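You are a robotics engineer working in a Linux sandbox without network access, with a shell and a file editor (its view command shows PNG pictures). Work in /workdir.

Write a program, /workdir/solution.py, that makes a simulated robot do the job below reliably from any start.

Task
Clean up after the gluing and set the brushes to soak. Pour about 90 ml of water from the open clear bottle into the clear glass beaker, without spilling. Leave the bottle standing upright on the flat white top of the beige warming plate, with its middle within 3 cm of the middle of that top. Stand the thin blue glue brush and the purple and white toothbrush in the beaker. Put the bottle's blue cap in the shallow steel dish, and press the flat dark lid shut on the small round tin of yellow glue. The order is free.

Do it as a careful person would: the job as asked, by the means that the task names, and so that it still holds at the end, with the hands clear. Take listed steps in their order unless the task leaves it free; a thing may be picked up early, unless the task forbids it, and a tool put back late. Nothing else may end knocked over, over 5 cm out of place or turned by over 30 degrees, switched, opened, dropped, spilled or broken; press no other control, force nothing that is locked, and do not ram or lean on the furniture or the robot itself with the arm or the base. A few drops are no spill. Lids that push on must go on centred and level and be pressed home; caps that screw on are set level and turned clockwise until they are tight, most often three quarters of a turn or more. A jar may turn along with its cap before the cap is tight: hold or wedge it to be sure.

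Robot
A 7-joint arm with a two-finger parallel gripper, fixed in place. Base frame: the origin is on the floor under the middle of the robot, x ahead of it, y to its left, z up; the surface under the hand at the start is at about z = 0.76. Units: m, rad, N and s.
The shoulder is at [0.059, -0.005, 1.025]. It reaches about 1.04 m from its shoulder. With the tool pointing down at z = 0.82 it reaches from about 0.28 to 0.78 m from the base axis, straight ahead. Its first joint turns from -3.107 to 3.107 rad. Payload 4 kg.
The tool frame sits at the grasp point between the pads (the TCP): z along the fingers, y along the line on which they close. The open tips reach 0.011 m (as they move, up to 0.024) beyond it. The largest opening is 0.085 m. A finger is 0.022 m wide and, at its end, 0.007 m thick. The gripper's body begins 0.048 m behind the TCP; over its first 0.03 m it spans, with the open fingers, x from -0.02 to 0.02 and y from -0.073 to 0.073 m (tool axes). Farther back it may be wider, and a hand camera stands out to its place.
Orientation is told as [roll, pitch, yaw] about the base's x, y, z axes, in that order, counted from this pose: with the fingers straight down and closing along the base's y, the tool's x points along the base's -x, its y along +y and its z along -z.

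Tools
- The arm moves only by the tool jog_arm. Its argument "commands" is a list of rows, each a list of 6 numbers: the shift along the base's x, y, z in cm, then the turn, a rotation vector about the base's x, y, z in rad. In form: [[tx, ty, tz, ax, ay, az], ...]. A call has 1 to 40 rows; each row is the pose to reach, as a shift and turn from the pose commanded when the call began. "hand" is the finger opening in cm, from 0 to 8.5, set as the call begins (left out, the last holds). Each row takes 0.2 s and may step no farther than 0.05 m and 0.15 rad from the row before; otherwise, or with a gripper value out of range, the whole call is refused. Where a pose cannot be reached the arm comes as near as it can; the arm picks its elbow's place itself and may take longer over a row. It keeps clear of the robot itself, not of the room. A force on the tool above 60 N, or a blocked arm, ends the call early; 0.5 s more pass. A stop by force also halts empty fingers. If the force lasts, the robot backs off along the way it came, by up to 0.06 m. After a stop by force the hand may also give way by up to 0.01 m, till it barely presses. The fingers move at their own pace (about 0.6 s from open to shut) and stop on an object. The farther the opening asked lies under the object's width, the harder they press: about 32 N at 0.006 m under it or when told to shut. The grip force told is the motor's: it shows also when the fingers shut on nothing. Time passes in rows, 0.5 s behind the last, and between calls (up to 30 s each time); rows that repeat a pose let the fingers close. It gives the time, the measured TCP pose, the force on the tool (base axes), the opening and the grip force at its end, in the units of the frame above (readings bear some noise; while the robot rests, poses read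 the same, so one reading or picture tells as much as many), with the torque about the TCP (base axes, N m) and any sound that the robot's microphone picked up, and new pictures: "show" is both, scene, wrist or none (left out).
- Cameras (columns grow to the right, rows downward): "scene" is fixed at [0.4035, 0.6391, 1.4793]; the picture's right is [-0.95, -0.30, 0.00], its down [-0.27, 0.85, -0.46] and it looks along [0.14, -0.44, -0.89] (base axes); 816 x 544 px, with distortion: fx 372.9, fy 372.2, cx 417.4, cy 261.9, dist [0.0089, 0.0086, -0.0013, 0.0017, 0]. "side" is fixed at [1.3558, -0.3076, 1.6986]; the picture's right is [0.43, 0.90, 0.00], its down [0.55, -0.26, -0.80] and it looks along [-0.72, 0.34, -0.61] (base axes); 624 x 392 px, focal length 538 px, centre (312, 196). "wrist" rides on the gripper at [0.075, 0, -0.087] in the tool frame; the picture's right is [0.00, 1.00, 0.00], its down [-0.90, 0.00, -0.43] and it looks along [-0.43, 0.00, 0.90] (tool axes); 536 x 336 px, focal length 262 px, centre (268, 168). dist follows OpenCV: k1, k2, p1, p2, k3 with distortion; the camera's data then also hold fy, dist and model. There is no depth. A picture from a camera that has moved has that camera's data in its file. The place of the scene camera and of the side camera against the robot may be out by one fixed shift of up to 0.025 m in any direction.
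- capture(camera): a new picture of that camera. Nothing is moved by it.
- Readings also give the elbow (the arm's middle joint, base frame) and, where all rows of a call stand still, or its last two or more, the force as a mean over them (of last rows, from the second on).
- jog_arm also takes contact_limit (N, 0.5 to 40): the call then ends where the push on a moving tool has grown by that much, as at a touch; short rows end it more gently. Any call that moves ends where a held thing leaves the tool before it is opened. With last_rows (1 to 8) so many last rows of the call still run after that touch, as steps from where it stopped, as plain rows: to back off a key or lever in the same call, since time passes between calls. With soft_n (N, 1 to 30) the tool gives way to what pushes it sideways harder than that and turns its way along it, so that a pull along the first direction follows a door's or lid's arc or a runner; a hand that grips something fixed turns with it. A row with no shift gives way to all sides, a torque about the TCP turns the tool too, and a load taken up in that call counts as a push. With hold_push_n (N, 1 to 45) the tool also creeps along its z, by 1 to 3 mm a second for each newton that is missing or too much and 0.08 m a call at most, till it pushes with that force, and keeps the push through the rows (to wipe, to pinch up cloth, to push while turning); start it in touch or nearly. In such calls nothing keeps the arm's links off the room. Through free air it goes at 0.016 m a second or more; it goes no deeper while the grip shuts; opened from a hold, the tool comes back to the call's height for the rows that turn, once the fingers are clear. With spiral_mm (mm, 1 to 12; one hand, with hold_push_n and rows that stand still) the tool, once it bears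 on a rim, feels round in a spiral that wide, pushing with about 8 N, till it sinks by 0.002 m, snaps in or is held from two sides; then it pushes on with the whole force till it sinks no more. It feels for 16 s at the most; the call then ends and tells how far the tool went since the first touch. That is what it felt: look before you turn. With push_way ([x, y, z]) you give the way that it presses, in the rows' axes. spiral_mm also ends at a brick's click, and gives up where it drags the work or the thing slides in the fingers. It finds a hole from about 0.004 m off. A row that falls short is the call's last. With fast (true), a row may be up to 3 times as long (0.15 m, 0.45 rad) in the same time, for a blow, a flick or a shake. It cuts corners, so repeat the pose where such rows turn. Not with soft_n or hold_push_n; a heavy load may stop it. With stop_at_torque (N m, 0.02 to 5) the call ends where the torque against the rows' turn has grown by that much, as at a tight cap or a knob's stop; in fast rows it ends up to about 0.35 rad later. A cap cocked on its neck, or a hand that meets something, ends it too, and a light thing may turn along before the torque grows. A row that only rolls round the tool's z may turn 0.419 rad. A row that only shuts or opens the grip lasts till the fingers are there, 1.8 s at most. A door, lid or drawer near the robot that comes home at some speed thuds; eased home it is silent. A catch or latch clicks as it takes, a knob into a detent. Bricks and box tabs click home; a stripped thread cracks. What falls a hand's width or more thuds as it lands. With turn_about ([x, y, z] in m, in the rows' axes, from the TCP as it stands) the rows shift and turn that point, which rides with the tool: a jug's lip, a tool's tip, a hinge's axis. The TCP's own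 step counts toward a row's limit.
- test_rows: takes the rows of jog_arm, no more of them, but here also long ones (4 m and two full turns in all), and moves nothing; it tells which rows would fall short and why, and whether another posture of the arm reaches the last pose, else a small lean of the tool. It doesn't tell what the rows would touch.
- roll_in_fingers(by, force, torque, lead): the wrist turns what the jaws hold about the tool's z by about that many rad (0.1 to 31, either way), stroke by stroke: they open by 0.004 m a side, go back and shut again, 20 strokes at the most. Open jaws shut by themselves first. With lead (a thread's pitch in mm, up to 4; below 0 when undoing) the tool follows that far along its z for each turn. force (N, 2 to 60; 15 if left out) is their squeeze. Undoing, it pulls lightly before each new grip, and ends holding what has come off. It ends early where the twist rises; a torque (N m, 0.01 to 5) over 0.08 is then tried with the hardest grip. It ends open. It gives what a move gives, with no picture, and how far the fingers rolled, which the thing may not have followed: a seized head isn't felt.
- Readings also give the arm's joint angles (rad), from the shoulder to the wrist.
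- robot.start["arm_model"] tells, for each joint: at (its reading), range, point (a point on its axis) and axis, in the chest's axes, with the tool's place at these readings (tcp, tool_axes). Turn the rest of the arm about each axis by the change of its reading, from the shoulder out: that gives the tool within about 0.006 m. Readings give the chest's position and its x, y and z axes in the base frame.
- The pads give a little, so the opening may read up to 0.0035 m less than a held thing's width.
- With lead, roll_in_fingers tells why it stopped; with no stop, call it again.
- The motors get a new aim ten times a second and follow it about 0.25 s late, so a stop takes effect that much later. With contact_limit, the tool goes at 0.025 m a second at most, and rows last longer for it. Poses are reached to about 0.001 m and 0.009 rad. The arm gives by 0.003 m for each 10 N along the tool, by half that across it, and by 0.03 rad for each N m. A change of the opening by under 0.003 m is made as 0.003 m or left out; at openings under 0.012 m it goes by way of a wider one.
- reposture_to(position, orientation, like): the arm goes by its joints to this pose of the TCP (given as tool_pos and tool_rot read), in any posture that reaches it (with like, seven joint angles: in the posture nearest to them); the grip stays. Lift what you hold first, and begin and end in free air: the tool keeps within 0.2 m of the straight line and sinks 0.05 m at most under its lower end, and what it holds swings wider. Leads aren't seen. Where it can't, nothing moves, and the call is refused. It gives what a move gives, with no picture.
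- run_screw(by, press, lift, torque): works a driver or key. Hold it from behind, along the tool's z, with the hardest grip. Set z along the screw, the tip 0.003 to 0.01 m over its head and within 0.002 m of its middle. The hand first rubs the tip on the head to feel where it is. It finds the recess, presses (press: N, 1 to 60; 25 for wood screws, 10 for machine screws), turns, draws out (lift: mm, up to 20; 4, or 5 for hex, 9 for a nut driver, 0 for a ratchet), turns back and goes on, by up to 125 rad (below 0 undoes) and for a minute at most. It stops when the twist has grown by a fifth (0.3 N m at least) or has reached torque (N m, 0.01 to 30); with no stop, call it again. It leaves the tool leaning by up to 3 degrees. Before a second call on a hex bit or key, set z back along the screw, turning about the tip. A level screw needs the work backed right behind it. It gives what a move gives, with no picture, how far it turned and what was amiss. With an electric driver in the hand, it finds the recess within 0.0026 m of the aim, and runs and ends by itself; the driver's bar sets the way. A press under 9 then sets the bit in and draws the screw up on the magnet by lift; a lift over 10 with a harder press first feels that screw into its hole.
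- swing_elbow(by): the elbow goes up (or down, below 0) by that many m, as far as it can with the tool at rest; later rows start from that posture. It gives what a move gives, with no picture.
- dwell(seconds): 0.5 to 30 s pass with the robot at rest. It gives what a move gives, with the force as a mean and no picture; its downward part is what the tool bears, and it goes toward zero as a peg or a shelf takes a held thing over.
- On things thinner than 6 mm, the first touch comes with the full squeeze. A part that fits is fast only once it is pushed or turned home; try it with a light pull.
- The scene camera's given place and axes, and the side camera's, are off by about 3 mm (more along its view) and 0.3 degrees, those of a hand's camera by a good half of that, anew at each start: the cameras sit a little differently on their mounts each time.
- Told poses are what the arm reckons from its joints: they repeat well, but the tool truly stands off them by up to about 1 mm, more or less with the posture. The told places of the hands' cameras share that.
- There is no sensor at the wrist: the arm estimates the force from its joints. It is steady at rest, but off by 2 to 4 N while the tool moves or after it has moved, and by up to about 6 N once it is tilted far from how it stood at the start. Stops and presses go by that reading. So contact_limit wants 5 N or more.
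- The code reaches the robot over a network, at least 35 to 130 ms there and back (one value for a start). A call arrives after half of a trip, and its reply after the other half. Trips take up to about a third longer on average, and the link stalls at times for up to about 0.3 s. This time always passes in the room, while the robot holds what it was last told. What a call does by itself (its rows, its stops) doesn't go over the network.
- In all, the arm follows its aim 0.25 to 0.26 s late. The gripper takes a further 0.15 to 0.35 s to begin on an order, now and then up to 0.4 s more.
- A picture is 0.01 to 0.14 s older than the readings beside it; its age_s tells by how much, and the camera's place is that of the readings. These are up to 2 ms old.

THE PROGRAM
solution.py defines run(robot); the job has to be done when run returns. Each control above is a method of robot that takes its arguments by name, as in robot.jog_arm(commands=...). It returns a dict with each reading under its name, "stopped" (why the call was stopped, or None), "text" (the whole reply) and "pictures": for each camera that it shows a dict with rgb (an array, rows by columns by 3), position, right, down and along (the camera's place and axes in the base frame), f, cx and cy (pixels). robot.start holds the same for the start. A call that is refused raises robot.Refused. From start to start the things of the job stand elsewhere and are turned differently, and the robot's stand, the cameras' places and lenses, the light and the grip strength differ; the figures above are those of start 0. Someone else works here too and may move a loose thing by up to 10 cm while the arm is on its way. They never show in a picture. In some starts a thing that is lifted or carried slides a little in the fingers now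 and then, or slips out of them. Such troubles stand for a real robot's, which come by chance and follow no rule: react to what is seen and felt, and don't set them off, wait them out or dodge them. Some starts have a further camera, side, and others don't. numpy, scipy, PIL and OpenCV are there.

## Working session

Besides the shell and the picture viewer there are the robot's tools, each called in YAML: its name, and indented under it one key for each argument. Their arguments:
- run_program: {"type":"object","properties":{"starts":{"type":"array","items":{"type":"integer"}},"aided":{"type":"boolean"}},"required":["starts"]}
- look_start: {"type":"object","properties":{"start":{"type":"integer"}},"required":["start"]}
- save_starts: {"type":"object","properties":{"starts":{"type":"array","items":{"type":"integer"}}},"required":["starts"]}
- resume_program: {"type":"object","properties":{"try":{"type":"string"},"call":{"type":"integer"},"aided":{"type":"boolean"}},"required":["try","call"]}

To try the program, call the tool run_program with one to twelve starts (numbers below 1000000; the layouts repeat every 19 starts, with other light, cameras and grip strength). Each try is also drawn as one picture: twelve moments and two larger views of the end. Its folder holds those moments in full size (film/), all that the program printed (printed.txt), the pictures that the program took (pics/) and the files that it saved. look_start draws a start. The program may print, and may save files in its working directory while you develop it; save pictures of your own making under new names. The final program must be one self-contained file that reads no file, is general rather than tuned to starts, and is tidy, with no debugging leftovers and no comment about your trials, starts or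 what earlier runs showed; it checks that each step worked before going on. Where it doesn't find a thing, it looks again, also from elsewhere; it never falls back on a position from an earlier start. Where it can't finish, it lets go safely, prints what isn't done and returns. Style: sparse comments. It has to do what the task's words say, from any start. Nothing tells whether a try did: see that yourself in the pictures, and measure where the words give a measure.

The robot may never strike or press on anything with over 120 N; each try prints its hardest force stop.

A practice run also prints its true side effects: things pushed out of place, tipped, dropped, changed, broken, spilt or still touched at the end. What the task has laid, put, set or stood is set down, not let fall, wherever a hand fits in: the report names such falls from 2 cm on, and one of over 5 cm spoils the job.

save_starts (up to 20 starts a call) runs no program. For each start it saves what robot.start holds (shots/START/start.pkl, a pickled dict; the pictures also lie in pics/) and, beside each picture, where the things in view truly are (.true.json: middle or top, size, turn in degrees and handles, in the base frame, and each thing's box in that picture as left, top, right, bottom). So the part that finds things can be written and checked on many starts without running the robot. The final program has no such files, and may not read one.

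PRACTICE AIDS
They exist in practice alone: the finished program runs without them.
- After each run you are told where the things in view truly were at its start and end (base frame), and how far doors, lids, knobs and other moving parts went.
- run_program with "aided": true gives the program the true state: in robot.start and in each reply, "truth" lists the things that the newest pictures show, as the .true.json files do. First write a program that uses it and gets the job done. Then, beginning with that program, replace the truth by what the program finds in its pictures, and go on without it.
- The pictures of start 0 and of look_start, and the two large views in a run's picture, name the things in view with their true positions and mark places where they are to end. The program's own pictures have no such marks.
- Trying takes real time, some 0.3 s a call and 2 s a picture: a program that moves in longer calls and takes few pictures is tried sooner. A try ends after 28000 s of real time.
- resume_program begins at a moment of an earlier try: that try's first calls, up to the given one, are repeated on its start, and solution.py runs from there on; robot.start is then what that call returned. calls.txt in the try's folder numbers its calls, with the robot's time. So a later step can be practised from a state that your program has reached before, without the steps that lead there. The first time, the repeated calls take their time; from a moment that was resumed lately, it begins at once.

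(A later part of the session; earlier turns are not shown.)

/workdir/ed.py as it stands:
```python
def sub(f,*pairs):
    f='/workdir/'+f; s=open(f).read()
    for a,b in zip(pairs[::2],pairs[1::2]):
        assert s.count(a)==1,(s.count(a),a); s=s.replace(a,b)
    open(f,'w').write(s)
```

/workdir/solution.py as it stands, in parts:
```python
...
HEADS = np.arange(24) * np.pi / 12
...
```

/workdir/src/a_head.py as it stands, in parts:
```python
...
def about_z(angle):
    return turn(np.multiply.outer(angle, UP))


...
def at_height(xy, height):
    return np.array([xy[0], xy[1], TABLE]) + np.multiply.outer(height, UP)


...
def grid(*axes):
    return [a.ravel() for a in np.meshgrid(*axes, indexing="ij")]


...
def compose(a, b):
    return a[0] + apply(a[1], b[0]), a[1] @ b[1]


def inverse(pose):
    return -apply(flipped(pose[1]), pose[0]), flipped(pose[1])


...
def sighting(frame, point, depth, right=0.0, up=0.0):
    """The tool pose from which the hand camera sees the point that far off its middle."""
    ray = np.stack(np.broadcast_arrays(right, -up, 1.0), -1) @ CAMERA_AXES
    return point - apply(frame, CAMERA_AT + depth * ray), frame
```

```bash
cd /workdir && cat src/e_arm.py src/f_bench.py src/g_hand.py
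```

```text
# ---------------------------------------------------------------- moving

Leg = namedtuple("Leg", "pose balls skip", defaults=[()])
TRAVEL_HEIGHT = 0.31


class Arm:
    def __init__(self, robot):
        self.robot, self.last = robot, robot.start
        self.kin, self.room = Kinematics(robot.start), Room()
        self.room.cylinders["arm"] = [(self.kin.shoulder[:2], 0.06, self.kin.shoulder[2] - TABLE + 0.06)]
        self.pose, self.heard = self.measured(), ""

    def measured(self):
        frame = Rotation.from_euler("xyz", self.last["tool_rot"]).as_matrix() @ TOOL_DOWN
        return np.array(self.last["tool_pos"], float), frame

    @property
    def joints(self):
        return np.array(self.last["joint angles"], float)

    @property
    def gap(self):
        return self.last["finger_gap"]

    def follow(self, poses, **options):
        """Returns False if the arm stopped or fell short."""
        for i in range(0, len(poses), 40):
            part = poses[i:i + 40]
            rows = [np.r_[100 * (p - self.pose[0]), turn_of(r @ self.pose[1].T)].tolist() for p, r in part]
            self.last = self.robot.jog_arm(commands=rows, **options)
            self.heard += self.last["text"].partition("heard:")[2].partition("\n")[0]
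            if self.last["stopped"] or "out of reach" in self.last["text"]:
                self.pose = self.measured()
                return False
            self.pose = part[-1]
        return True

    def attempt(self, *poses, step=0.035, angle=0.1, **options):
        path = route([self.pose, *poses], step, angle)[1:]
        return self.follow(path + path[-1:], **options)

    def go(self, *poses, **options):
        if not self.attempt(*poses, **options):
            raise Failed("the arm was stopped on its way")
        real = self.measured()
        if norm(real[0] - self.pose[0]) > 0.0018 or norm(turn_of(real[1] @ self.pose[1].T)) > 0.015:
            self.pose = real

    def settle(self, pose):
        """Goes to the pose and makes up for what the arm falls short of it."""
        self.go(pose)
        miss = pose[0] - self.measured()[0]
        self.go((self.pose[0] + miss, self.pose[1]))

    def grip(self, gap):
        self.follow([self.pose] * 6, hand=100 * float(np.clip(gap, 0, 0.085)))

    def reposture(self, pose, q):
        rot = Rotation.from_matrix(pose[1] @ TOOL_DOWN).as_euler("xyz")
        try:
            self.last = self.robot.reposture_to(position=pose[0].tolist(), orientation=rot.tolist(), like=q.tolist())
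        except self.robot.Refused:
            return False
        self.pose = self.measured()
        if self.last["stopped"]:
            raise Failed("the arm was stopped on its way")
        arrived = norm(self.pose[0] - pose[0]) < 0.004
        if arrived:
            self.pose = pose
        return arrived

    def overhead(self, pose):
        """A pose high above this one, drawn in as far as the arm's reach needs."""
        place = pose[0] + np.maximum(TABLE + TRAVEL_HEIGHT - pose[0][..., 2:], 0) * UP
        wrist = place - self.kin.lengths[2] * pose[1][..., 2] - self.kin.shoulder
        most = np.sqrt(np.maximum((self.kin.lengths[:2].sum() - 0.04) ** 2 - wrist[..., 2] ** 2, 0))
        return place - np.maximum(norm(wrist[..., :2]) - most, 0)[..., None] * heading(bearing(wrist)), pose[1]

    def rehearse(self, q, path):
        """Follows the path in thought. Returns the least room left to the joints' limits and to the arm's links."""
        slack, clear = np.full(len(q), 1.0), np.full(len(q), 1.0)
        for pose in path:
            before = q
            q, error, points = self.kin.track(q, pose, 2)
            lost = (error > 0.002) | (np.abs(q - before).max(1) > 0.5)
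            slack = np.minimum(slack, np.where(lost, -1, self.kin.slack(q)))
            clear = np.minimum(clear, self.room.arm_clearance(points))
        return slack, clear

    def ways(self, legs, cost, from_here=False):
        """Candidates for which all legs can be moved, best first, each as (index, poses, first posture, score)."""
        if from_here:
            legs = [legs[0]._replace(pose=self.pose)] + legs
        clear = np.full(len(cost), 1.0)
        for before, leg in zip(legs, legs[1:]):
            for pose in line(before.pose, leg.pose, 0.02, 0.15):
                clear = np.minimum(clear, self.room.hand_clearance(pose, leg.balls, leg.skip))
        merit = 16 * np.minimum(clear, 0.025) - cost
        free = np.array([i for i in np.argsort(-merit) if clear[i] > 0], int)
        for part in np.split(free, np.arange(300, len(free), 300)) if len(free) else ():
            index, swivel = grid(part, [0.0] if from_here else [0.0, -0.35, 0.35, -0.7, 0.7])
            poses = [take(leg.pose, index) for leg in legs]
            q = np.tile(self.joints, (len(index), 1)) if from_here else self.kin.posture(poses[0], swivel)
            slack, links = self.rehearse(q, route(poses))
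            score = merit[index] + np.minimum(slack, 0.4) + 6 * np.minimum(links, 0.04) - 0.08 * np.abs(swivel)
            good = np.array([i for i in np.argsort(-score) if slack[i] > 0.08 and links[i] > 0], int)
            for i in good[np.sort(np.unique(index[good], return_index=True)[1])][:30]:
                yield index[i], [take(pose, i) for pose in poses[from_here:]], q[i], score[i]

    def possible(self, legs, cost, leads_on=lambda index: True):
        return any(leads_on(index) for index, *_ in self.ways(legs, cost))

    def ease(self, legs, cost):
        return next(self.ways(legs, cost), [-9.0])[-1]

    def set_out(self, legs, cost, leads_on=lambda index: True, steady=False):
        """Goes to the first leg of the best candidate, in a straight line if `steady`. Returns its index and its poses."""
        for index, poses, q, _ in self.ways(legs, cost, steady):
            if not leads_on(index):
                continue
            if steady:
                self.go(poses[0], step=0.025)
                return index, poses
            if self.reposture(poses[0], q):
                slack, links = self.rehearse(self.joints[None], route(poses))
                if slack[0] > 0.04 and links[0] > -0.005:
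                    return index, poses
        raise NoWay("the arm finds no free way")


# ---------------------------------------------------------------- knowing the bench

Spot = namedtuple("Spot", "xy angle lift", defaults=[0.0, 0.0])
BENCH = (0.12, -0.75), (1.02, 0.8)
HEADS = np.arange(24) * np.pi / 12
OPEN = 0.085


def body_balls(name):
    """Balls that cover a thing, in its own frame."""
    if name in STICK:
        return np.array([(x, 0, 0, 0.007) for x in np.arange(0.005, STICK[name].length, 0.012)])
    radius, height = ROUND[name][:2]
    if name != "bottle":
        return np.c_[circle(radius - height / 2, height / 2, 10), np.full(10, height / 2)]
    walls = np.concatenate([circle(radius - 0.012, h, 8) for h in (0.012, 0.045, 0.08)])
    return np.r_[np.c_[walls, np.full(24, 0.012)], [[0, 0, 0.12, 0.02]]]


def with_load(balls, name, held):
    body = body_balls(name)
    return np.r_[balls, np.c_[placed(held, body[:, :3]), body[:, 3]]]


def place_at(name, spot):
    return at_height(spot.xy, spot.lift + (0.006 if name in STICK else 0.0)), about_z(spot.angle)


class Bench(Arm):
    """Keeps track of where the things are."""

    def __init__(self, robot):
        super().__init__(robot)
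        self.spots, self.stale, self.trail, self.ground = {}, set(), [], []
        self.load = self.held = self.plate = self.view = None

    def look(self):
        return View(self.robot.capture(camera="wrist")["pictures"]["wrist"], self.measured(), self.gap)

    def look_past_load(self):
        self.view = self.look()
        return self.view.without(placed(self.pose, self.load_corners())) if self.load else self.view

    def load_corners(self):
        balls = with_load(np.zeros((0, 4)), self.load, self.held)
        return (balls[:, None, :3] + 1.1 * balls[:, None, 3:] * np.r_[np.eye(3), -np.eye(3)]).reshape(-1, 3)

    def place_of(self, name):
        return place_at(name, self.spots[name])

    def note(self, name, spot):
        self.spots[name] = spot
        self.stale.discard(name)
        if name in STICK:
            steps = np.linspace(0.005, STICK[name].length - 0.005, 14)
            parts = [(spot.xy + s * heading(spot.angle)[:2], 0.008, 0.016) for s in steps]
        elif name == "bottle":
            parts = [(spot.xy, 0.036, 0.1), (spot.xy, 0.021, 0.137)]
        else:
            parts = [(spot.xy, *ROUND[name][:2])]
        self.room.cylinders[name] = [(xy, radius, top + spot.lift) for xy, radius, top in parts]
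        if name != "bottle":
            self.ground += [xy + circle(radius, 0.0, 8)[:, :2] for xy, radius, _ in parts]

    def detect(self, name, views, patch, margin=0.0, lift=0.0):
        """Notes the thing if the views show it in the patch."""
        if name in STICK:
            score, xy, angle = find_stick(views, patch, STICK[name], self.spots.get(name, Spot(None)).angle)
            least = 0.28
        else:
            kind, places = ROUND[name], patch.places()
            score = round_score(views, patch, kind, lift)
            for other, spot in self.spots.items() if not lift else ():
                if other in ROUND and other in self.room.cylinders and other != name and other not in self.stale:
                    score[norm(places - spot.xy) < ROUND[other].radius + 0.6 * kind.radius] = 0
            (xy, score), angle, least = patch.peak(score), 0.0, kind.least
        if score > least + margin:
            self.note(name, Spot(xy, angle, lift))
        return score > least + margin

    def confirm(self, name):
        """Takes one look at the place where the thing should be, and around it."""
        xy, angle, lift = self.spots[name]
        views = [self.look_past_load()]
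        self.stale.add(name)
        if name in STICK:
            return self.detect(name, views, Patch.around(xy + STICK[name].handle / 2 * heading(angle)[:2], 0.17, 0.002), 0.05)
        return self.detect(name, views, Patch.around(xy, ROUND[name].radius + 0.13, 0.001), 0.05, lift)

    def scan_poses(self, turned=0.0):
        arcs = [(0.41, 0.15, np.linspace(1.27, -1.13, 7)), (0.53, CAMERA_TILT, np.linspace(-0.87, 1.5, 8)),
                (0.7, CAMERA_TILT, np.linspace(0.8, -0.5, 5))]
        for distance, lean, heads in arcs:
            for head in heads + turned:
                frame = hand_frame(head, lean)
                yield at_height(self.kin.shoulder, 0.43) + distance * heading(head) - frame @ CAMERA_AT, frame

    def scan(self, poses):
        if self.load == "bottle":
            raise Failed("the bottle has to be set down for a look round")
        views = []
        for pose in poses:
            if self.reposture(pose, self.kin.posture(pose, np.zeros(1))[0]):
                views.append(self.look_past_load())
        if not views:
            raise Failed("the arm can't get a view of the bench")
        return views

    def survey(self):
        views, names = [], [*ROUND, *STICK]
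        for turned in (0.0, 0.17):
            views += self.scan(self.scan_poses(turned))
            for name in names:
                if name not in self.spots:
                    self.detect(name, views, Patch(*BENCH, 0.003 if name in STICK else 0.0015))
            score, _, xy = find_plate(views, Patch(*BENCH, 0.003))
            self.plate = xy if score > 0.5 else None
            if self.plate is not None and set(names) <= {"pot", *self.spots}:
                break
        loose = [part[:2] for parts in self.room.cylinders.values() for part in parts]
        patch = Patch(*BENCH, 0.0025)
        self.room.furnish(patch, fixtures(views, patch, loose, xy[0] - 0.15))

    def search(self, name):
        """Looks for a thing that isn't where it was: near by first, then all over the bench."""
        cell = 0.003 if name in STICK else 0.0015
        if name in self.spots:
            xy = self.spots[name].xy
            poses = list(self.scan_poses())
            nearest = sorted(np.argsort([norm(p[:2] - xy) for p, _ in poses])[:6])
            if self.detect(name, self.scan([poses[i] for i in nearest]), Patch.around(xy, 0.27, cell)):
                return
        if not self.detect(name, self.scan(self.scan_poses(0.08)), Patch(*BENCH, cell)):
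            raise Failed(f"the {name} is nowhere to be seen")

    def need(self, *names):
        for name in names:
            if name not in self.spots or name in self.stale:
                self.search(name)

    def inspect(self, point):
        """Two views from above, a little to either side."""
        head, lean = grid(HEADS, [0.15, 0.3, CAMERA_TILT, 0.6])
        poses = [self.overhead(sighting(hand_frame(head, lean), point, 0.32, side, 0.15)) for side in (-0.2, 0.2)]
        away = norm(poses[0][0] + apply(poses[0][1], CAMERA_AT) - point - 0.3 * UP)
        cost = 2 * away + 0.05 * np.abs(wrap(head - bearing(point)))
        _, (_, second) = self.set_out([Leg(pose, hand_balls(OPEN)) for pose in poses], cost)
        views = [self.look()]
        self.go(second)
        return views + [self.look()]

    def step_to(self, *poses, **options):
        self.trail += [self.pose, *poses[:-1]]
        self.go(*poses, **options)

    def retreat(self):
        while self.trail:
            self.go(self.trail[-1], step=0.025 if self.load == "bottle" else 0.035)
            self.trail.pop()

    def approach(self, name, plan, looks=1):
        """Moves the first legs of a plan, with a look at the thing after each. Returns the choice and the other legs."""
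        for _ in range(4):
            self.need(name)
            planned, shift = self.place_of(name), (np.zeros(3), np.eye(3))
            index, poses = self.set_out(*plan(), steady=self.load == "bottle")
            for pose in poses[1:looks + 1]:
                self.step_to(compose(shift, pose))
                if not self.confirm(name):
                    break
                seen = self.place_of(name)
                shift = compose(seen, inverse(planned))
                if norm(seen[0] - planned[0]) > 0.012 or norm(turn_of(shift[1])) > 0.12:
                    break
            else:
                return index, [compose(shift, pose) for pose in poses[looks + 1:]]
            self.retreat()
        raise Failed(f"the {name} doesn't stay where it was seen")


# ---------------------------------------------------------------- taking up and setting down

NODS = [0.0, 0.5]


def pinch(xy, head, lean, width, low):
    """The tool pose that puts the pads round a flat thing with their lowest corner at the height `low`."""
    tip = tip_reach(width)
    back = tip * np.sin(lean) - 0.011 * np.cos(lean) * np.clip(lean / 0.7, -1, 1)
    height = low + tip * np.cos(lean) + 0.011 * np.abs(np.sin(lean))
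    return at_height((0, 0), height) + np.r_[xy, 0] - back[..., None] * heading(head), hand_frame(head, lean)


def width_of(name):
    return STICK[name].width if name in STICK else 2 * ROUND[name].radius


class Hand(Bench):
    def holds(self):
        return abs(self.gap - width_of(self.load)) < 0.006 and self.last["finger_force"] > 5

    def check_hold(self):
        if not self.holds():
            raise Failed(f"the {self.load} isn't in the fingers")

    def balls(self):
        return with_load(hand_balls(self.gap), self.load, self.held)

    def carrying(self, place):
        """The tool pose that has the held thing at that place."""
        return compose(place, inverse(self.held))

    def carried(self):
        return compose(self.measured(), self.held)

    def refit(self, view):
        self.check_hold()
        self.held = fit_load(view, self.measured(), self.load, self.held) or self.held

    def close_on(self, name, pose, opening=OPEN):
        if opening < OPEN:
            self.grip(opening)
        self.trail.append(self.pose)
        if not self.attempt(pose, step=0.005, contact_limit=9):
            self.stale.add(name)
            raise Failed(f"the hand met something on its way to the {name}")
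        self.grip(0.0)
        place = self.place_of(name)
        if name in ROUND:
            place = place[0], about_z(bearing(pose[1][:, 0]))
        self.load, self.held = name, compose(inverse(self.measured()), place)
        self.held[0][1] = 0.0
        del self.room.cylinders[name]
        self.check_hold()

    def touch_down(self, pose):
        self.step_to(raised(pose, 0.014), step=0.02)
        self.check_hold()
        self.attempt(raised(pose, -0.008), step=0.002, contact_limit=6)
        self.check_hold()

    def release(self, spot, room=0.016):
        name, self.load = self.load, None
        self.grip(self.gap + room)
        if spot:
            self.note(name, spot)

    def bringings(self, name, held, target, height, distance):
        """Legs for carrying a flat thing up to another, looking at that from the distance, and laying it on it."""
        xy, balls = self.spots[target].xy, with_load(hand_balls(width_of(name)), name, held)
        down = compose((at_height(xy, height), about_z(HEADS)), inverse(held))
        view = sighting(down[1], at_height(xy, 0.02), distance, up=0.28)
        return [Leg(self.overhead(view), balls, [name]), Leg(view, balls, [name]), Leg(raised(down, 0.05), balls, [name]),
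                Leg(down, hand_balls(width_of(name) + 0.018), [name, target])], 0 * HEADS

    def fetch(self, name, low, target, height, distance):
        """Picks up a flat round thing and takes it near another. Returns the pose in which it rests on that."""
        width, leans = width_of(name), np.arange(0, 0.85, 0.1)
        grips = inverse(pinch((0, 0), 0 * leans, leans, width, low))
        ease = [self.ease(*self.bringings(name, compose(take(grips, i), (TABLE * UP, np.eye(3))), target, height, distance))
                for i in range(len(leans))]
        head, lean = grid(HEADS, leans)

        def plan():
            xy, _, lift = self.spots[name]
            grasp = pinch(xy, head, lean, width, low + lift)
            hover = raised(grasp, 0.06)
            return [Leg(self.overhead(hover), hand_balls(OPEN)), Leg(hover, hand_balls(OPEN), [name]),
                    Leg(grasp, hand_balls(min(width + 0.022, OPEN)), [name])], 0.3 * lean - np.interp(lean, leans, ease)

        self.grip(OPEN)
        _, (grasp,) = self.approach(name, plan)
        self.close_on(name, grasp, width + 0.022)
        self.retreat()
        self.check_hold()
        return self.approach(target, lambda: self.bringings(name, self.held, target, height, distance))[1][-1]

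    def settings(self, place, nod=0.0):
        """Legs for setting the held thing down at these places and drawing the hand off it."""
        down, balls = self.carrying(place), self.balls()
        empty = hand_balls(min(self.gap + 0.016, OPEN))
        hover, away = raised(down, 0.05), backed(down, 0.09) if self.load == "bottle" else raised(down, 0.05)
        return [Leg(self.overhead(nodded(hover, nod)), balls), Leg(hover, balls), Leg(down, empty), Leg(away, empty),
                Leg(self.overhead(nodded(away, nod)), empty)]

    def set_down(self, spot):
        name = self.load
        angles, nod = grid([spot.angle] if name in STICK else HEADS, NODS if name == "bottle" else [0.0])
        legs = self.settings(place_at(name, spot._replace(angle=angles)), nod)
        index, (_, hover, down, away, above) = self.set_out(legs, 0.3 * nod, steady=name == "bottle")
        self.step_to(hover, step=0.025)
        if name == "bottle":
            self.refit(self.look())
            down = self.carrying(place_at(name, spot._replace(angle=angles[index])))
        self.touch_down(down)
        self.release(spot)
        self.trail = [above]
        self.go(away, step=0.015)
        self.retreat()

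    def recover(self):
        """Gets the hand out, and what it holds back on the bench."""
        for _ in range(3):
            try:
                if self.load and not self.holds():
                    self.spots[self.load] = Spot(self.carried()[0][:2])
                    self.stale.add(self.load)
                    self.release(None, 0.03)
                self.retreat()
                if self.load:
                    self.set_down(self.spots[self.load])
                return
            except Failed:
                self.trail = self.trail[:-1]
```

```bash
cd /workdir && cat src/h_job.py; cat exp/dev.py exp/e8.py exp/r1.py b.sh build.sh
```

```text
# ---------------------------------------------------------------- the job

WANTED_ML = 90.0
BOTTLE_GRIP, BOTTLE_LEAN, LOOK_TILT = 0.068, 0.96, 0.5
DISH_FLOOR, TIN_RIM, LID_SEAT = 0.008, 0.02, 0.013


class Job(Hand):
    def __init__(self, robot):
        super().__init__(robot)
        self.poured, self.left, self.shut, self.standing = 0.0, None, False, {}

    # ---- water

    def pourings(self, held, head, side):
        """Legs from a look past the bottle at the beaker to the steepest tilt over it."""
        xy, balls = self.spots["beaker"].xy, with_load(hand_balls(0.07), "bottle", held)
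        over = [compose(bottle_over(xy, head, tilt), inverse(held)) for tilt in np.linspace(LOOK_TILT, TILTS[-1], 8)]
        view = sighting(over[0][1], at_height(xy, 0.02), 0.28, 0.62 * side)
        return [Leg(pose, balls) for pose in (self.overhead(view), view, raised(view, 0.04), raised(over[0], 0.05))
                ] + [Leg(pose, balls, ["beaker"]) for pose in over]

    def pick_bottle(self, to_pour):
        head, nod, swing, side = grid(HEADS, NODS, *([np.linspace(-2.1, 2.1, 9), [-1, 1]] if to_pour else [[0.0], [1]]))
        held = compose(inverse((BOTTLE_GRIP * UP, hand_frame(0.0, BOTTLE_LEAN))), (np.zeros(3), np.eye(3)))
        empty, full = hand_balls(OPEN), with_load(hand_balls(0.07), "bottle", held)

        def plan():
            xy, _, lift = self.spots["bottle"]
            grasp = np.tile(at_height(xy, lift + BOTTLE_GRIP), (len(head), 1)), hand_frame(head, BOTTLE_LEAN)
            far, near = backed(grasp, 0.1), backed(grasp, 0.05)
            legs = [Leg(near, empty), Leg(grasp, empty), Leg(raised(grasp, 0.05), hand_balls(0.07)),
                    Leg(self.overhead(nodded(grasp, nod)), full)] + (self.pourings(held, head + swing, side) if to_pour else [])
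            legs = [Leg(self.overhead(nodded(far, 0.45)), empty), Leg(far, empty)
                    ] + [leg._replace(skip=[*leg.skip, "bottle"]) for leg in legs]
            return legs, 0.03 * np.abs(swing) + 0.1 * nod

        self.grip(OPEN)
        _, (grasp, lifted, above, *_) = self.approach("bottle", plan, looks=2)
        self.close_on("bottle", grasp)
        self.trail = [above]
        self.go(lifted, step=0.01)
        self.retreat()
        self.refit(self.look())

    def tilt(self, head, start, end, pace):
        xy = self.spots["beaker"].xy
        tilts = np.linspace(start, end, int(abs(end - start) / pace) + 2)[1:]
        self.go(*[self.carrying(bottle_over(xy, head, tilt)) for tilt in tilts])

    def flowing(self):
        first, weight = self.look(), self.robot.dwell(seconds=0.5)["mean force"][2]
        lost = self.robot.dwell(seconds=0.7)["mean force"][2] - weight
        return stirring(first, self.look(), placed(self.carried(), LIP)) > 5 or lost > 0.08

    def pour_some(self, head):
        """Tilts till the water runs, then on by what the bottle's shape says is wanted. Returns that amount."""
        now = tilt_for(self.left + 15) if self.left else 0.9
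        try:
            self.tilt(head, LOOK_TILT, now, 0.07)
            self.refit(self.look())
            while not self.left and now < TILTS[-1]:
                before, now = now, tilt_for(np.interp(now, TILTS, VOLUMES) - 15)
                self.tilt(head, before, now, 0.025)
                if self.flowing():
                    self.left = np.interp(now, TILTS, VOLUMES) + 10
            amount = WANTED_ML - self.poured - (0 if self.poured > 20 else 20)
            before, now = now, tilt_for((self.left or 0) - amount)
            self.tilt(head, before, now, 0.006)
            self.robot.dwell(seconds=4)
        finally:
            self.tilt(head, np.arccos(self.carried()[1][2, 2]), LOOK_TILT, 0.07)
        left = np.interp(now, TILTS, VOLUMES)
        amount, self.left = (self.left or left) - left, left
        return amount

    def pour(self):
        self.need("bottle", "beaker")
        self.pick_bottle(to_pour=True)
        head, side = grid(HEADS, [-1, 1])
        index, (rise, hover, over, *_) = self.approach("beaker", lambda: (self.pourings(self.held, head, side), 0 * head))
        beside, before = self.pose, self.view
        for _ in range(5):
            self.refit(self.view)
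            self.step_to(rise, hover, over, step=0.025)
            self.poured += self.pour_some(head[index])
            self.go(hover, rise, beside, step=0.025)
            del self.trail[-3:]
            self.robot.dwell(seconds=1)
            self.view = self.look()
            level, clearness = gauge(before, self.view, self.spots["beaker"].xy)
            self.poured = level if clearness > 0.8 else 0.0
            if self.poured < 5:
                self.left = None
            if self.poured > WANTED_ML - 5 or self.left == VOLUMES[-1]:
                break
        self.retreat()

    def park_bottle(self):
        if self.plate is None:
            raise Failed("the warming plate is nowhere to be seen")
        if not self.load:
            self.pick_bottle(to_pour=False)
        self.set_down(Spot(self.plate, lift=PLATE_HEIGHT))

    def bottle_parked(self):
        views = self.inspect(at_height(self.plate, 0.12))
        score, _, xy = find_plate(views, Patch.around(self.plate, 0.2, 0.003))
        self.plate = xy if score > 0.5 else self.plate
        self.stale.add("bottle")
        seen = self.detect("bottle", views, Patch.around(self.plate, 0.14, 0.0015), lift=PLATE_HEIGHT)
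        return seen and norm(self.spots["bottle"].xy - self.plate) < 0.022

    # ---- cap and lid

    def stow_cap(self):
        self.need("cap", "dish")
        down = self.fetch("cap", 0.009, "dish", DISH_FLOOR, 0.24)
        self.step_to(raised(down, 0.05))
        self.touch_down(down)
        self.release(Spot(self.spots["dish"].xy, lift=DISH_FLOOR))
        self.retreat()

    def cap_stowed(self):
        views = self.inspect(at_height(self.spots["dish"].xy, 0.02))
        self.detect("dish", views, Patch.around(self.spots["dish"].xy, 0.17, 0.0015))
        self.stale.add("cap")
        xy = self.spots["dish"].xy
        seen = self.detect("cap", views, Patch.around(xy, 0.06, 0.0015), lift=DISH_FLOOR)
        return seen and norm(self.spots["cap"].xy - xy) < 0.028

    def seat_lid(self):
        """Lowers the lid over the tin's rim, feeling about in small steps where it doesn't sink."""
        head = bearing(compose(self.fetch("lid", 0.0015, "tin", TIN_RIM, 0.17), self.held)[1][:, 0])
        self.refit(self.view)
        xy = fit_ring(self.view, self.spots["tin"].xy, *ROUND["tin"].rings[0][:2])
        down = self.carrying((at_height(xy, TIN_RIM), about_z(head)))
        self.step_to(raised(down, 0.05))
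        self.step_to(raised(down, 0.012), step=0.02)
        for offset in np.r_[np.zeros((1, 3)), circle(0.0014, 0.0, 6), circle(0.0028, 0.0, 10)]:
            self.settle(raised(shifted(down, offset), 0.005))
            clear = self.pose
            self.attempt(raised(clear, -0.014), step=0.002, contact_limit=6)
            self.check_hold()
            if self.carried()[0][2] < TABLE + (TIN_RIM + LID_SEAT) / 2:
                return xy
            self.go(clear)
        raise Failed("the lid doesn't go over the tin's rim")

    def press_lid(self):
        """Presses on the middle of the lid with shut fingers."""
        head, lean = grid(HEADS, [0.0, 0.2, 0.4, 0.6])

        def plan():
            top = pinch(self.spots["lid"].xy, head, lean, 0.0, LID_SEAT + ROUND["lid"].height)
            return [Leg(pose, hand_balls(0.05), ["lid", "tin"]) for pose in (self.overhead(top), raised(top, 0.06), top)], lean

        self.grip(OPEN)
        _, (top,) = self.approach("lid", plan)
        self.grip(0.0)
        self.step_to(raised(top, 0.014), step=0.02)
        pressed = not self.attempt(raised(top, -0.02), step=0.002, contact_limit=32)
        self.shut = "snap" in self.heard or pressed and self.measured()[0][2] < top[0][2] + 0.0025
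        self.retreat()

    def shut_tin(self):
        self.need("lid")
        self.heard = ""
        if not self.spots["lid"].lift:
            self.need("tin")
            xy = self.seat_lid()
            self.attempt(raised(self.pose, -0.009), step=0.002, contact_limit=22)
            self.shut = "snap" in self.heard
            self.go(raised(self.measured(), 0.0005))
            self.release(Spot(xy, lift=LID_SEAT), 0.02)
            self.retreat()
        if not self.shut:
            self.press_lid()

    def tin_shut(self):
        xy = self.spots["tin"].xy
        views = self.inspect(at_height(xy, 0.02))
        self.stale.add("lid")
        return self.detect("lid", views, Patch.around(xy, 0.045, 0.001), lift=LID_SEAT) and self.shut

    # ---- brushes

    def stick_grasps(self, name, spot, along, lean, flip):
        kind = STICK[name]
        place, frame = pinch(spot.xy, np.full(len(lean), spot.angle), lean, kind.width, 0.0012)
        grasp = place + along[:, None] * heading(spot.angle), frame @ about_z(flip)
        view = sighting(grasp[1], at_height(spot.xy, 0.0) + 0.065 * heading(spot.angle), 0.23, up=0.1)
        return [Leg(self.overhead(view), hand_balls(OPEN)), Leg(view, hand_balls(OPEN), [name]),
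                Leg(raised(grasp, 0.05), hand_balls(0.032), [name]), Leg(grasp, hand_balls(0.03), [name])]

    def end_grasps(self, name, spot):
        """Ways of taking a stick by the end of its handle so that it can be stood in the beaker."""
        kind = STICK[name]
        along, lean, flip = grid(np.array([0.5, 1.0, 1.6]), np.arange(0.0, 0.8, 0.15), [0.0, np.pi])
        cost = 0.25 * np.abs(lean - 0.5) + 0.03 * flip + 0.08 * np.abs(along - 1)
        legs = self.stick_grasps(name, spot, np.minimum(along * 0.16 * kind.length, kind.length - 0.11), lean, flip)
        return legs, cost, lambda i: self.possible(*self.dips(name, compose(inverse(take(legs[-1].pose, i)), place_at(name, spot))))

    def any_grasps(self, name, spot):
        along, lean, flip = grid(np.arange(0.015, STICK[name].handle + 0.02, 0.012), np.arange(-0.9, 0.95, 0.15), [0.0, np.pi])
        return self.stick_grasps(name, spot, along, lean, flip), 0.1 * np.abs(lean) + 2 * np.abs(along - 0.06)

    def pick_stick(self, name, grasps):
        self.grip(OPEN)
        _, (hover, grasp) = self.approach(name, lambda: grasps(name, self.spots[name]))
        self.grip(0.03)
        self.step_to(hover)
        self.close_on(name, grasp)
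        self.retreat()
        self.check_hold()

    def lay_handy(self, name):
        """Lays the held stick on a free place among the other things, from which it can be taken by its end."""
        length = STICK[name].length
        corners = cv2.convexHull(np.float32(np.concatenate(self.ground)))
        x, y, angle = grid(*[np.arange(a, b, 0.025) for a, b in zip(corners.min(0)[0], corners.max(0)[0])], HEADS[::2])
        middle = np.c_[x, y, np.full(len(x), TABLE + 0.006)]
        points = middle[:, None] + np.linspace(-0.5, 0.5, 12)[:, None] * length * heading(angle)[:, None]
        inside = np.array([min(cv2.pointPolygonTest(corners, tuple(p[i, :2]), True) for i in (0, -1)) for p in points])
        free = (inside > 0) & (self.room.clearance(points, 0.007) > 0.01)
        ends, angle = points[free, 0], angle[free]
        cost = 0.2 * np.abs(wrap(angle - bearing(ends))) + 0.5 * np.abs(norm(ends[:, :2]) - 0.5)
        for index, *_ in self.ways(self.settings((ends, about_z(angle))), cost) if free.any() else ():
            spot = Spot(ends[index, :2], angle[index])
            if self.possible(*self.end_grasps(name, spot)):
                return self.set_down(spot)
        raise NoWay(f"there is no better place for the {name}")

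    def dips(self, name, held):
        """Ways of standing a stick in the beaker, bristles down."""
        kind, xy = STICK[name], self.spots["beaker"].xy
        head, slant, aside = grid(HEADS, [0.05, 0.2, 0.35], [-0.015, 0.015] if self.standing else [0.0])
        balls, empty = with_load(hand_balls(kind.width), name, held), hand_balls(0.03)
        frame = about_z(head) @ about_y(np.pi / 2 - slant)
        tip = at_height(xy, 0.006) + 0.04 * slant[:, None] * heading(head) + aside[:, None] * heading(head + np.pi / 2)
        down = compose((tip - kind.length * frame[..., 0], frame), inverse(held))
        cost = -0.3 * slant
        for other in self.standing.values():
            shaft = tip[:, None] - np.linspace(0, kind.length, 12)[:, None] * frame[:, None, :, 0]
            offset = shaft[:, :, None] - (other + np.r_[xy, 0])
            cost = cost + 30 * np.maximum(0.016 - np.hypot(norm(offset[..., :2]), np.maximum(offset[..., 2], 0)).min((1, 2)), 0)
        view = sighting(hand_frame(bearing(down[1][..., 1]) + np.pi / 2, CAMERA_TILT), at_height(xy, 0.095), 0.26, 0.32, 0.1)
        hover, away = raised(down, 0.115 + 0.035 * len(self.standing)), backed(down, 0.04)
        return [Leg(self.overhead(view), balls, [name]), Leg(view, balls, [name]), Leg(hover, balls, [name]),
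                Leg(down, empty), Leg(away, empty), Leg(raised(away, 0.115), empty)], cost

    def soak(self, name):
        self.need(name, "beaker")
        if not self.possible(*self.end_grasps(name, self.spots[name])):
            self.pick_stick(name, self.any_grasps)
            self.lay_handy(name)
        self.pick_stick(name, self.end_grasps)
        _, (hover, down, away, above) = self.approach("beaker", lambda: self.dips(name, self.held))
        self.step_to(hover)
        self.check_hold()
        self.look()
        self.step_to(raised(down, 0.1), step=0.02)
        self.attempt(down, step=0.004, contact_limit=6)
        self.check_hold()
        if self.measured()[0][2] > down[0][2] + 0.025:
            raise Failed(f"the {name} doesn't go into the beaker")
        self.release(None)
        self.stale.add(name)
        self.trail[-1:] = [above]
        self.go(backed(self.pose, 0.04), step=0.015)
        self.retreat()

    def soaking(self, name):
        views = self.inspect(at_height(self.spots["beaker"].xy, 0.08))
        self.detect("beaker", views, Patch.around(self.spots["beaker"].xy, 0.16, 0.0015))
        xy = self.spots["beaker"].xy
        score, points = find_standing(views, xy, STICK[name])
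        self.standing.pop(name, None)
        if score > 0.35:
            self.standing[name] = points - np.r_[xy, 0]
            self.room.cylinders[name] = [(p[:2], 0.008, p[2] - TABLE + 0.004) for p in points[12::2]]
        return score > 0.35
import pickle, time
LOG=[]
def truth(r):
    return {x['name']:x for x in r['truth']}
def snap(a,tag='',cam='wrist',**kw):
    r=a.robot.capture(camera=cam); pic=r['pictures'][cam]
    LOG.append(dict(tag=tag,cam=cam,pic=pic,pose=a.measured(),gap=a.gap,truth=r.get('truth'),**kw))
    return pic
def save(name='log.pkl'): pickle.dump(LOG,open(name,'wb'))
def brief(r):
    return ' | '.join(l for l in r['text'].split('\n') if not l.startswith(('chest','elbow','joint','tool_','stops so')))
def tb(T,n):
    return [x for x in T if x['name']==n][0] if any(x['name']==n for x in T) else None
def true_room(a,T):
    P=T['warming plate'].get('top',T['warming plate'].get('centre'))
    r=a.room
    r.add('plate',P,0.074,0,(0.07,0.11)); r.add('uv',(P[0],P[1]-0.25),0.06,0,(0.07,0.11))
    r.add('board',(P[0]-0.32,P[1]-0.1),0.17,0,(0.02,0.39))
    for dy in (0.23,0.03,-0.17): r.add(f'plug{dy}',(P[0]-0.279,P[1]+dy),0.126,0,(0.022,0.02))
    r.add('pot',(P[0]+0.058,P[1]+0.318),0.098,0.04); r.add('disp',(P[0]+0.063,P[1]+0.51),0.092,0,(0.029,0.029))
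    r.add('charger',(P[0],P[1]+0.2),0.028,0,(0.075,0.048)); r.add('spray',(P[0]+0.27,P[1]-0.2),0.26,0.06)
    for n,k,rad,h in [('rinse bottle','bottle',.035,.136),('lab beaker','beaker',.038,.095),('screw dish','dish',.05,.028),('cap','cap',.024,.026),('tin of ultraviolet glue','tin',.03,.02)]:
        if n in T: r.add(k,T[n]['centre'],h,rad)
def model_start(robot,n):
    if 'arm_model' not in robot.start: robot.start['arm_model']=MODEL
def look_pose(target,dist,head,dep,under):
    R=hand_frame(head+np.pi,-(np.pi/2-dep-CAMERA_TILT)) if under else hand_frame(head,np.pi/2-dep+CAMERA_TILT)
    al=R@np.array([-0.431,0,0.9024])
    return np.array(target)-al*dist-R@CAMERA_AT,R
def try_look(a,pose,tag,skip=()):
    hb=hand_balls(a.gap)
    sws=np.array([-.9,-.6,-.3,0,.3,.6,.9]); up=(pose[0]*[1,1,0]+[0,0,max(1.08,pose[0][2])],pose[1]); q=a.kin.posture(up,sws)
    _,s,c=a.rehearse(q,route([up,pose]),hb,skip); j=np.argmax(np.minimum(np.minimum(s,10*c),0.2)-0.02*abs(sws))
    if s[j]<0.05 or c[j]<0.012: print('skip',tag,s[j],c[j]); return
    a.reposture(up,q[j]); a.go(up,pose); snap(a,tag); a.go(up)
import builtins
def print(*a,**k):
    with open('log.txt','a') as f: builtins.print(*a,file=f)
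import traceback
class Dev(Job):
    def look(self):
        import inspect
        r=self.robot.capture(camera='wrist'); pic=r['pictures']['wrist']
        tag='/'.join(f.function for f in inspect.stack()[1:6] if f.function not in('look_past_load','run','<module>','approach'))
        LOG.append(dict(tag=tag,cam='wrist',pic=pic,pose=self.measured(),gap=self.gap,truth=r.get('truth'),load=self.load,held=self.held,spots={k:tuple(v) for k,v in self.spots.items()},t=r.get('t',self.last['t'])))
        return View(pic,self.measured(),self.gap)
    def detect(self,name,views,patch,margin=0.):
        ok=super().detect(name,views,patch,margin)
        if len(views)<10 or not ok:
            t=tb(LOG[-1]['truth'] or [],NAMES[name]); print('  detect',len(LOG)-1,name,len(views),ok,ok and self.spots[name].xy.round(4),t and t['centre'])
        return ok
    def follow(self,poses,**o):
        ok=super().follow(poses,**o)
        if not ok or 'heard' in self.last['text']: print('  jog',self.last['t'],self.pose[0].round(4),brief(self.last)[-260:])
        return ok
    def reposture(self,pose,q):
        ok=super().reposture(pose,q)
        if not ok: print('  refused',pose[0].round(2),q.round(2))
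        return ok
    def set_out(self,*a):
        t0=time.process_time(); i,p=super().set_out(*a)
        print('  plan',self.last['t'],i,'q',self.joints.round(1),[np.round(v[0],3) for v in self.rehearse(self.joints[None],route(p))],round(time.process_time()-t0,1)); return i,p
NAMES=dict(bottle='rinse bottle',beaker='lab beaker',cap='cap',dish='screw dish',tin='tin of ultraviolet glue',lid='glue tin lid',pot='tool pot',plate='warming plate')
NAMES.update({'glue brush':'glue brush','toothbrush':'toothbrush'})
def run(robot):
    j=Dev(robot)
    try:
        j.survey()
        for f,a in [(j.stow_cap,()),(j.shut_tin,()),(j.soak,('glue brush',)),(j.soak,('toothbrush',))]:
            print(f.__name__,a,j.last['t'])
            try: f(*a)
            except Failed as e:
                print('FAILED',e); j.look()
                if j.load and j.holds(): break
                if j.load: j.stale.add(j.load); j.load=None
                j.retreat()
    except Exception: print(traceback.format_exc())
    save()
#!/bin/bash
cd /workdir; ./build.sh src/[a-z]_*.py exp/dev.py exp/e8.py "$@"
#!/bin/bash
cd /workdir; cat "$@" > solution.py; python3 -m py_compile solution.py && echo built
```

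```bash
cd /workdir && cat t9.py dry.py fake.py lib.py ed.py show.py pv.py zoom.py
```

```text
exec(open('dry.py').read())
seed=int(sys.argv[1]); which=sys.argv[2]; ns=eval(sys.argv[3]) if len(sys.argv)>3 else range(19)
for n in ns:
    j=make(n,np.random.default_rng(seed*100+n) if seed else None); print(n,end=' '); t0=time.time()
    steps=dict(w=(j.pour,()),p=(j.park_bottle,()),c=(j.stow_cap,()),l=(j.shut_tin,()),g=(j.soak,('glue brush',)),t=(j.soak,('toothbrush',)))
    if 'w' not in which: j.note('bottle',Spot(j.plate,0,.074))
    for k in which:
        fn,a=steps[k]; j.log=[]
        try: fn(*a); print(k,' '.join(f'{c}/{s}' for i,c,s in j.log),end=' | ')
        except Failed as e: print(k,'FAIL',len(j.log),e,end=' | '); j.load=None; j.robot.width=0; j.trail=[]
    print(round(time.time()-t0),flush=True)
exec(open('/workdir/fake.py').read())
import lib,os
if not os.path.exists('fix.pkl'):
    V,T=lib.scan(lib.SCANS[5]); P=Patch(*BENCH,.0025); pl=np.array(T['plate']['centre'][:2])
    mv=[(T[k]['centre'][:2],ROUND[k].radius) for k in ROUND]+[(np.array(T[k]['centre'][:2])+s*heading(np.radians(T[k]['yaw']))[:2],.007) for k in STICK for s in np.linspace(-.5,.5,12)*STICK[k].length]
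    H=fixtures(V,P,mv,pl[0]-.15); rel=P.places()-pl
    H[rel[...,0]<-.24]=0; H[(rel[...,0]<-.291)&(rel[...,0]>-.327)&(rel[...,1]<.293)&(rel[...,1]>-.43)]=.176
    for dy in (.23,.03,-.24): H[(rel[...,0]<-.258)&(rel[...,0]>=-.291)&(abs(rel[...,1]-dy)<.024)]=.132
    pickle.dump((H,pl),open('fix.pkl','wb'))
H0,PL0=pickle.load(open('fix.pkl','rb'))
def layout(n):
    T={}
    for f in glob.glob(f'shots/{n}/pics/*.true.json'):
        d=json.load(open(f))
        for x in (d if isinstance(d,list) else d.get('things',d)): T[x['name']]=x
    pl=np.array(T['warming plate'].get('centre',T['warming plate'].get('top'))[:2]); S={'pot':Spot(pl+[.058,.318]),'lid':Spot(pl+[-.047,.32])}
    for k,v in lib.NAMES.items():
        if v in T and k!='plate':
            c=np.array(T[v]['centre'][:2]); a=np.radians(T[v]['yaw'])
            S[k]=Spot(c-STICK[k].length/2*heading(a)[:2],a) if k in STICK else Spot(c)
    return pl,S
class Dry(Job):
    def look(s): return None
    def confirm(s,n): return True
    def close_on(s,n,*a):
        s.robot.width=STICK[n].width if n in STICK else 2*ROUND[n].radius; super().close_on(n,*a)
    def release(s,*a): s.robot.width=0; super().release(*a)
    def ways(s,legs,cost,from_here=False):
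        for i,p,q,sc in super().ways(legs,cost,from_here):
            ll=([legs[0]._replace(pose=s.pose)] if from_here else [])+[l._replace(pose=take(l.pose,i)) for l in legs]
            c=min(s.room.hand_clearance(x,b.balls,b.skip) for a,b in zip(ll,ll[1:]) for x in line(a.pose,b.pose,.02,.15))
            s.info=(i,round(float(c)*1000),round(float(s.rehearse(q[None],route([l.pose for l in ll]))[0][0]),2)); yield i,p,q,sc
    def refit(s,v): pass
    def press_lid(s): pass
    def inspect(s,p): super().inspect(p)
    def set_out(s,*a,**k):
        keep=[]
        if len(a)>2: f=a[2]; a=(*a[:2],lambda i:(keep.append(s.info),f(i))[1])
        r=super().set_out(*a,**k); s.log.append(keep[-1] if keep else s.info); return r
    def flowing(s): return s.carried()[1][2,2]<.1
def make(n,rng=None,cls=Dry):
    pl,S=layout(n); j=cls(Robot()); j.plate=pl; j.log=[]; P=Patch(*BENCH,.0025)
    H=ndimage.shift(H0,np.round((pl-PL0)/P.cell),order=0); j.room.furnish(P,H)
    for k,s in S.items(): j.note(k,s)
    if rng is not None:
        for k in rng.permutation([k for k in S if k!='pot']):
            for _ in range(30):
                s=Spot(S[k].xy+rng.uniform(.04,.1)*heading(rng.uniform(0,6.3))[:2],S[k].angle+(k in STICK)*rng.uniform(-.5,.5)); j.note(k,s)
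                c=np.array([[*xy,TABLE+.008] for xy,r,_ in j.room.cylinders[k]]); r=np.array([r for _,r,_ in j.room.cylinders[k]])
                if min(j.room.clearance(c[i:i+1]+[[0,0,0]],r[i],[k]) for i in range(len(c)))>.012 and (c[:,0]-r).min()>pl[0]-.315: break
            else: j.note(k,S[k])
    return j

def gauge(*a): return 90.,5.
def fit_ring(v,xy,*a): return xy
"""Offline dry run: a kinematic stand-in for the robot; the things are where the scan says."""
import sys,pickle,glob,json,traceback,time,numpy as np
src=''.join(open(f).read() for f in sorted(glob.glob('/workdir/src/[a-z]_*.py')))
exec(compile(src,'all','exec'))
START=pickle.load(open('/workdir/shots/0/start.pkl','rb'))
class Robot:
    class Refused(Exception): pass
    def __init__(s):
        s.start=START; s.k=Kinematics(START); s.q=np.array(START['joint angles']); s.gap=.085; s.t=0; s.width=0
        p,r,_,_=s.k.forward(s.q[None]); s.pose=(p[0],r[0])
    def reply(s,stopped=None):
        return {'tool_pos':s.pose[0],'tool_rot':Rotation.from_matrix(s.pose[1]@TOOL_DOWN).as_euler('xyz'),'joint angles':s.q,'finger_gap':s.gap,'finger_force':30,'stopped':stopped,'text':'','t':s.t}
    def jog_arm(s,commands,hand=None,**o):
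        p0,r0=s.pose
        if hand is not None: s.gap=max(hand/100,s.width)
        for c in commands:
            s.pose=(p0+np.array(c[:3])/100,turn(np.array(c[3:]))@r0); q,e,_=s.k.track(s.q[None],s.pose); s.q=q[0]; s.t+=.2
            if e[0]>.003 or s.k.slack(s.q)<0: print('   SHORT',e,s.q.round(2)); return s.reply('short')
        return s.reply()
    def reposture_to(s,position,orientation,like):
        s.pose=(np.array(position),Rotation.from_euler('xyz',orientation).as_matrix()@TOOL_DOWN); s.q=np.array(like); s.t+=3; return s.reply()
    def dwell(s,seconds): s.t+=seconds; return s.reply()
import pickle,glob,os,sys,time
import numpy as np
def load(parts='a_head b_kin c_view d_find'):
    g={}
    for p in parts.split():
        f=f'/workdir/src/{p}.py'
        if os.path.exists(f): exec(compile(open(f).read(),f,'exec'),g)
    return g
G=load(); globals().update({k:v for k,v in G.items() if not k.startswith('__')})
NAMES=dict(bottle='rinse bottle',beaker='lab beaker',cap='cap',dish='screw dish',tin='tin of ultraviolet glue',lid='glue tin lid',pot='tool pot',plate='warming plate')
NAMES.update({'glue brush':'glue brush','toothbrush':'toothbrush'})
def scan(f,n=None):
    L=pickle.load(open(f,'rb'))[:n]; T={}
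    for l in L:
        for x in l['truth'] or []: T.setdefault(x['name'],dict(x,centre=x.get('centre',x.get('top'))))
    return [View(l['pic'],l['pose'],l['gap']) for l in L],{k:T[v] for k,v in NAMES.items() if v in T}
SCANS=sorted(glob.glob('/workdir/runs/009_*/log.pkl'))
OLD=sorted(glob.glob('/workdir/runs/007_*/log.pkl'))
def sub(f,*pairs):
    f='/workdir/'+f; s=open(f).read()
    for a,b in zip(pairs[::2],pairs[1::2]):
        assert s.count(a)==1,(s.count(a),a); s=s.replace(a,b)
    open(f,'w').write(s)
import pickle,sys,cv2,numpy as np
from mont import mont
L=pickle.load(open(sys.argv[1],'rb'))
idx=eval(sys.argv[2]) if len(sys.argv)>2 else range(len(L))
cols=int(sys.argv[3]) if len(sys.argv)>3 else 3
sc=float(sys.argv[4]) if len(sys.argv)>4 else 1
ims=[]
for i in idx:
    if i>=len(L): break
    im=L[i]['pic']['rgb'][:,:,::-1].copy()
    im=cv2.resize(im,None,fx=sc,fy=sc,interpolation=cv2.INTER_CUBIC)
    cv2.putText(im,f"{i} {L[i]['tag']}",(5,20),0,0.6,(0,255,255),1)
    ims.append(im)
cv2.imwrite('v/s.jpg',mont(ims,cols),[1,93])
import sys,cv2,glob
from mont import mont
cols=int(sys.argv[1]); sc=float(sys.argv[2]); ims=[]
for a in sys.argv[3:]:
    r,s,n=a.split(':'); f=glob.glob(f'runs/{r}_start{s}/pics/{int(n):03d}_*.png')[0]
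    im=cv2.resize(cv2.imread(f),None,fx=sc,fy=sc,interpolation=cv2.INTER_CUBIC); cv2.putText(im,a,(5,20),0,0.6,(0,255,255),1); ims.append(im)
cv2.imwrite('v/s.jpg',mont(ims,cols),[1,93])
import pickle,sys,cv2,numpy as np
from mont import mont
L=pickle.load(open(sys.argv[1],'rb')); idx=eval(sys.argv[2]); cols=int(sys.argv[3]); w=int(sys.argv[4]); sc=float(sys.argv[5]); g=float(sys.argv[6]) if len(sys.argv)>6 else 2
ims=[]
for i in idx:
    im=L[i]['pic']['rgb'][:,:,::-1].astype(float)[max(0,168-w):168+w,268-w:268+w]
    im=np.clip((im-20)*g,0,255).astype(np.uint8)
    im=cv2.resize(im,None,fx=sc,fy=sc,interpolation=cv2.INTER_CUBIC)
    cv2.putText(im,f"{i} {L[i]['tag']}",(5,20),0,0.6,(0,255,255),1); ims.append(im)
cv2.imwrite('v/s.jpg',mont(ims,cols),[1,93])
```

```bash
cd /workdir && cp -r src bak/src_$(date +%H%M) && python3 - <<'E'
from ed import sub
sub('src/g_hand.py','''        down = compose((at_height(xy, height), about_z(HEADS)), inverse(held))
        view = sighting(down[1], at_height(xy, 0.02), distance, up=0.28)
''','''        head, farther = grid(HEADS, [0.0, 0.035, 0.07])
        down = compose((at_height(xy, height), about_z(head)), inverse(held))
        view = sighting(down[1], at_height(xy, 0.02), (distance + farther)[:, None], up=0.28)
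''','''[name, target])], 0 * HEADS''','''[name, target])], 4 * farther''')
E
cat t13.py t14.py; python3 t9.py 0 cl "[5,7,1]"; ls shots/7/pics
```

```text
exec(open('dry.py').read())
for n in (1,5,7,9,10,12,13,16,18):
    j=make(n); xy=j.spots['bottle'].xy
    print(n,'bottle',xy.round(3),'rel plate',(xy-j.plate).round(3),'beaker',(j.spots['beaker'].xy-xy).round(3))
    for lean in (.75,.96,1.15):
        head=HEADS; grasp=np.tile(at_height(xy,BOTTLE_GRIP),(24,1)),hand_frame(head,lean)
        c=np.min([j.room.hand_clearance(backed(grasp,b),hand_balls(OPEN),['bottle']) for b in (0,.03,.06,.1)],0)
        out=[]
        for i in np.flatnonzero(c>-.003):
            g=take(grasp,i); sw=np.linspace(-1.05,1.05,7)
            s,l=j.rehearse(j.kin.posture(g,sw),[g]); s2,l2=j.rehearse(j.kin.posture(g,sw),route([g,j.overhead(g)]))
            out.append(f'{np.degrees(head[i]):.0f}:{c[i]*1000:.0f}/{np.where(l>0,s,-2).max():.2f}/{np.where(l2>0,s2,-2).max():.2f}')
        print('   ',lean,' '.join(out))
exec(open('dry.py').read())
held = compose(inverse((BOTTLE_GRIP * UP, hand_frame(0.0, BOTTLE_LEAN))), (np.zeros(3), np.eye(3)))
for n in (1,7,16):
    j=make(n); del j.room.cylinders['bottle']; print(n,'beaker',j.spots['beaker'].xy,(j.spots['beaker'].xy-j.plate).round(3))
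    legs=j.pourings(held,HEADS,np.ones(24))
    C=np.array([j.room.hand_clearance(l.pose,l.balls,l.skip) for l in legs[4:]])
    for i in range(24):
        sw=np.linspace(-1.05,1.05,7); ps=[take(l.pose,i) for l in legs[4:]]
        s,l=j.rehearse(j.kin.posture(ps[0],sw),route(ps))
        if C[:,i].min()>-.015: print('  ',i*15,(C[:,i]*1000).round().astype(int),s.max().round(2),np.where(l>0,s,-2).max().round(2))
j=make(5); print(j.spots['tin'],j.plate)
for lean in (0,.2,.4,.6,.8):
    held=compose(inverse(pinch((0,0),np.zeros(()),np.array(lean),.063,.0015)),(TABLE*UP,np.eye(3)))
    legs,_=j.bringings('lid',held,'tin',.02,.17); C=np.array([j.room.hand_clearance(l.pose,l.balls,l.skip) for l in legs]); out=[]
    for i in range(24):
        sw=np.linspace(-.7,.7,5); ps=[take(l.pose,i) for l in legs]; s,l=j.rehearse(j.kin.posture(ps[0],sw),route(ps))
        if s.max()>0: out.append(f'{i*15}:{(C[1:,i]*1000).round().astype(int)}{s.max():.2f}')
    print(lean,*out)
5 c 24/0.4 29/0.64 | l 22/0.59 9/0.57 | 3
7 c 28/0.6 30/0.5 | l 22/0.52 38/0.79 | 4
1 c 27/0.4 30/0.63 | l 23/0.57 26/0.46 | 4
000_scene.json
000_scene.png
000_scene.true.json
000_side.json
000_side.png
000_side.true.json
000_wrist.json
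000_wrist.png
000_wrist.true.json
```

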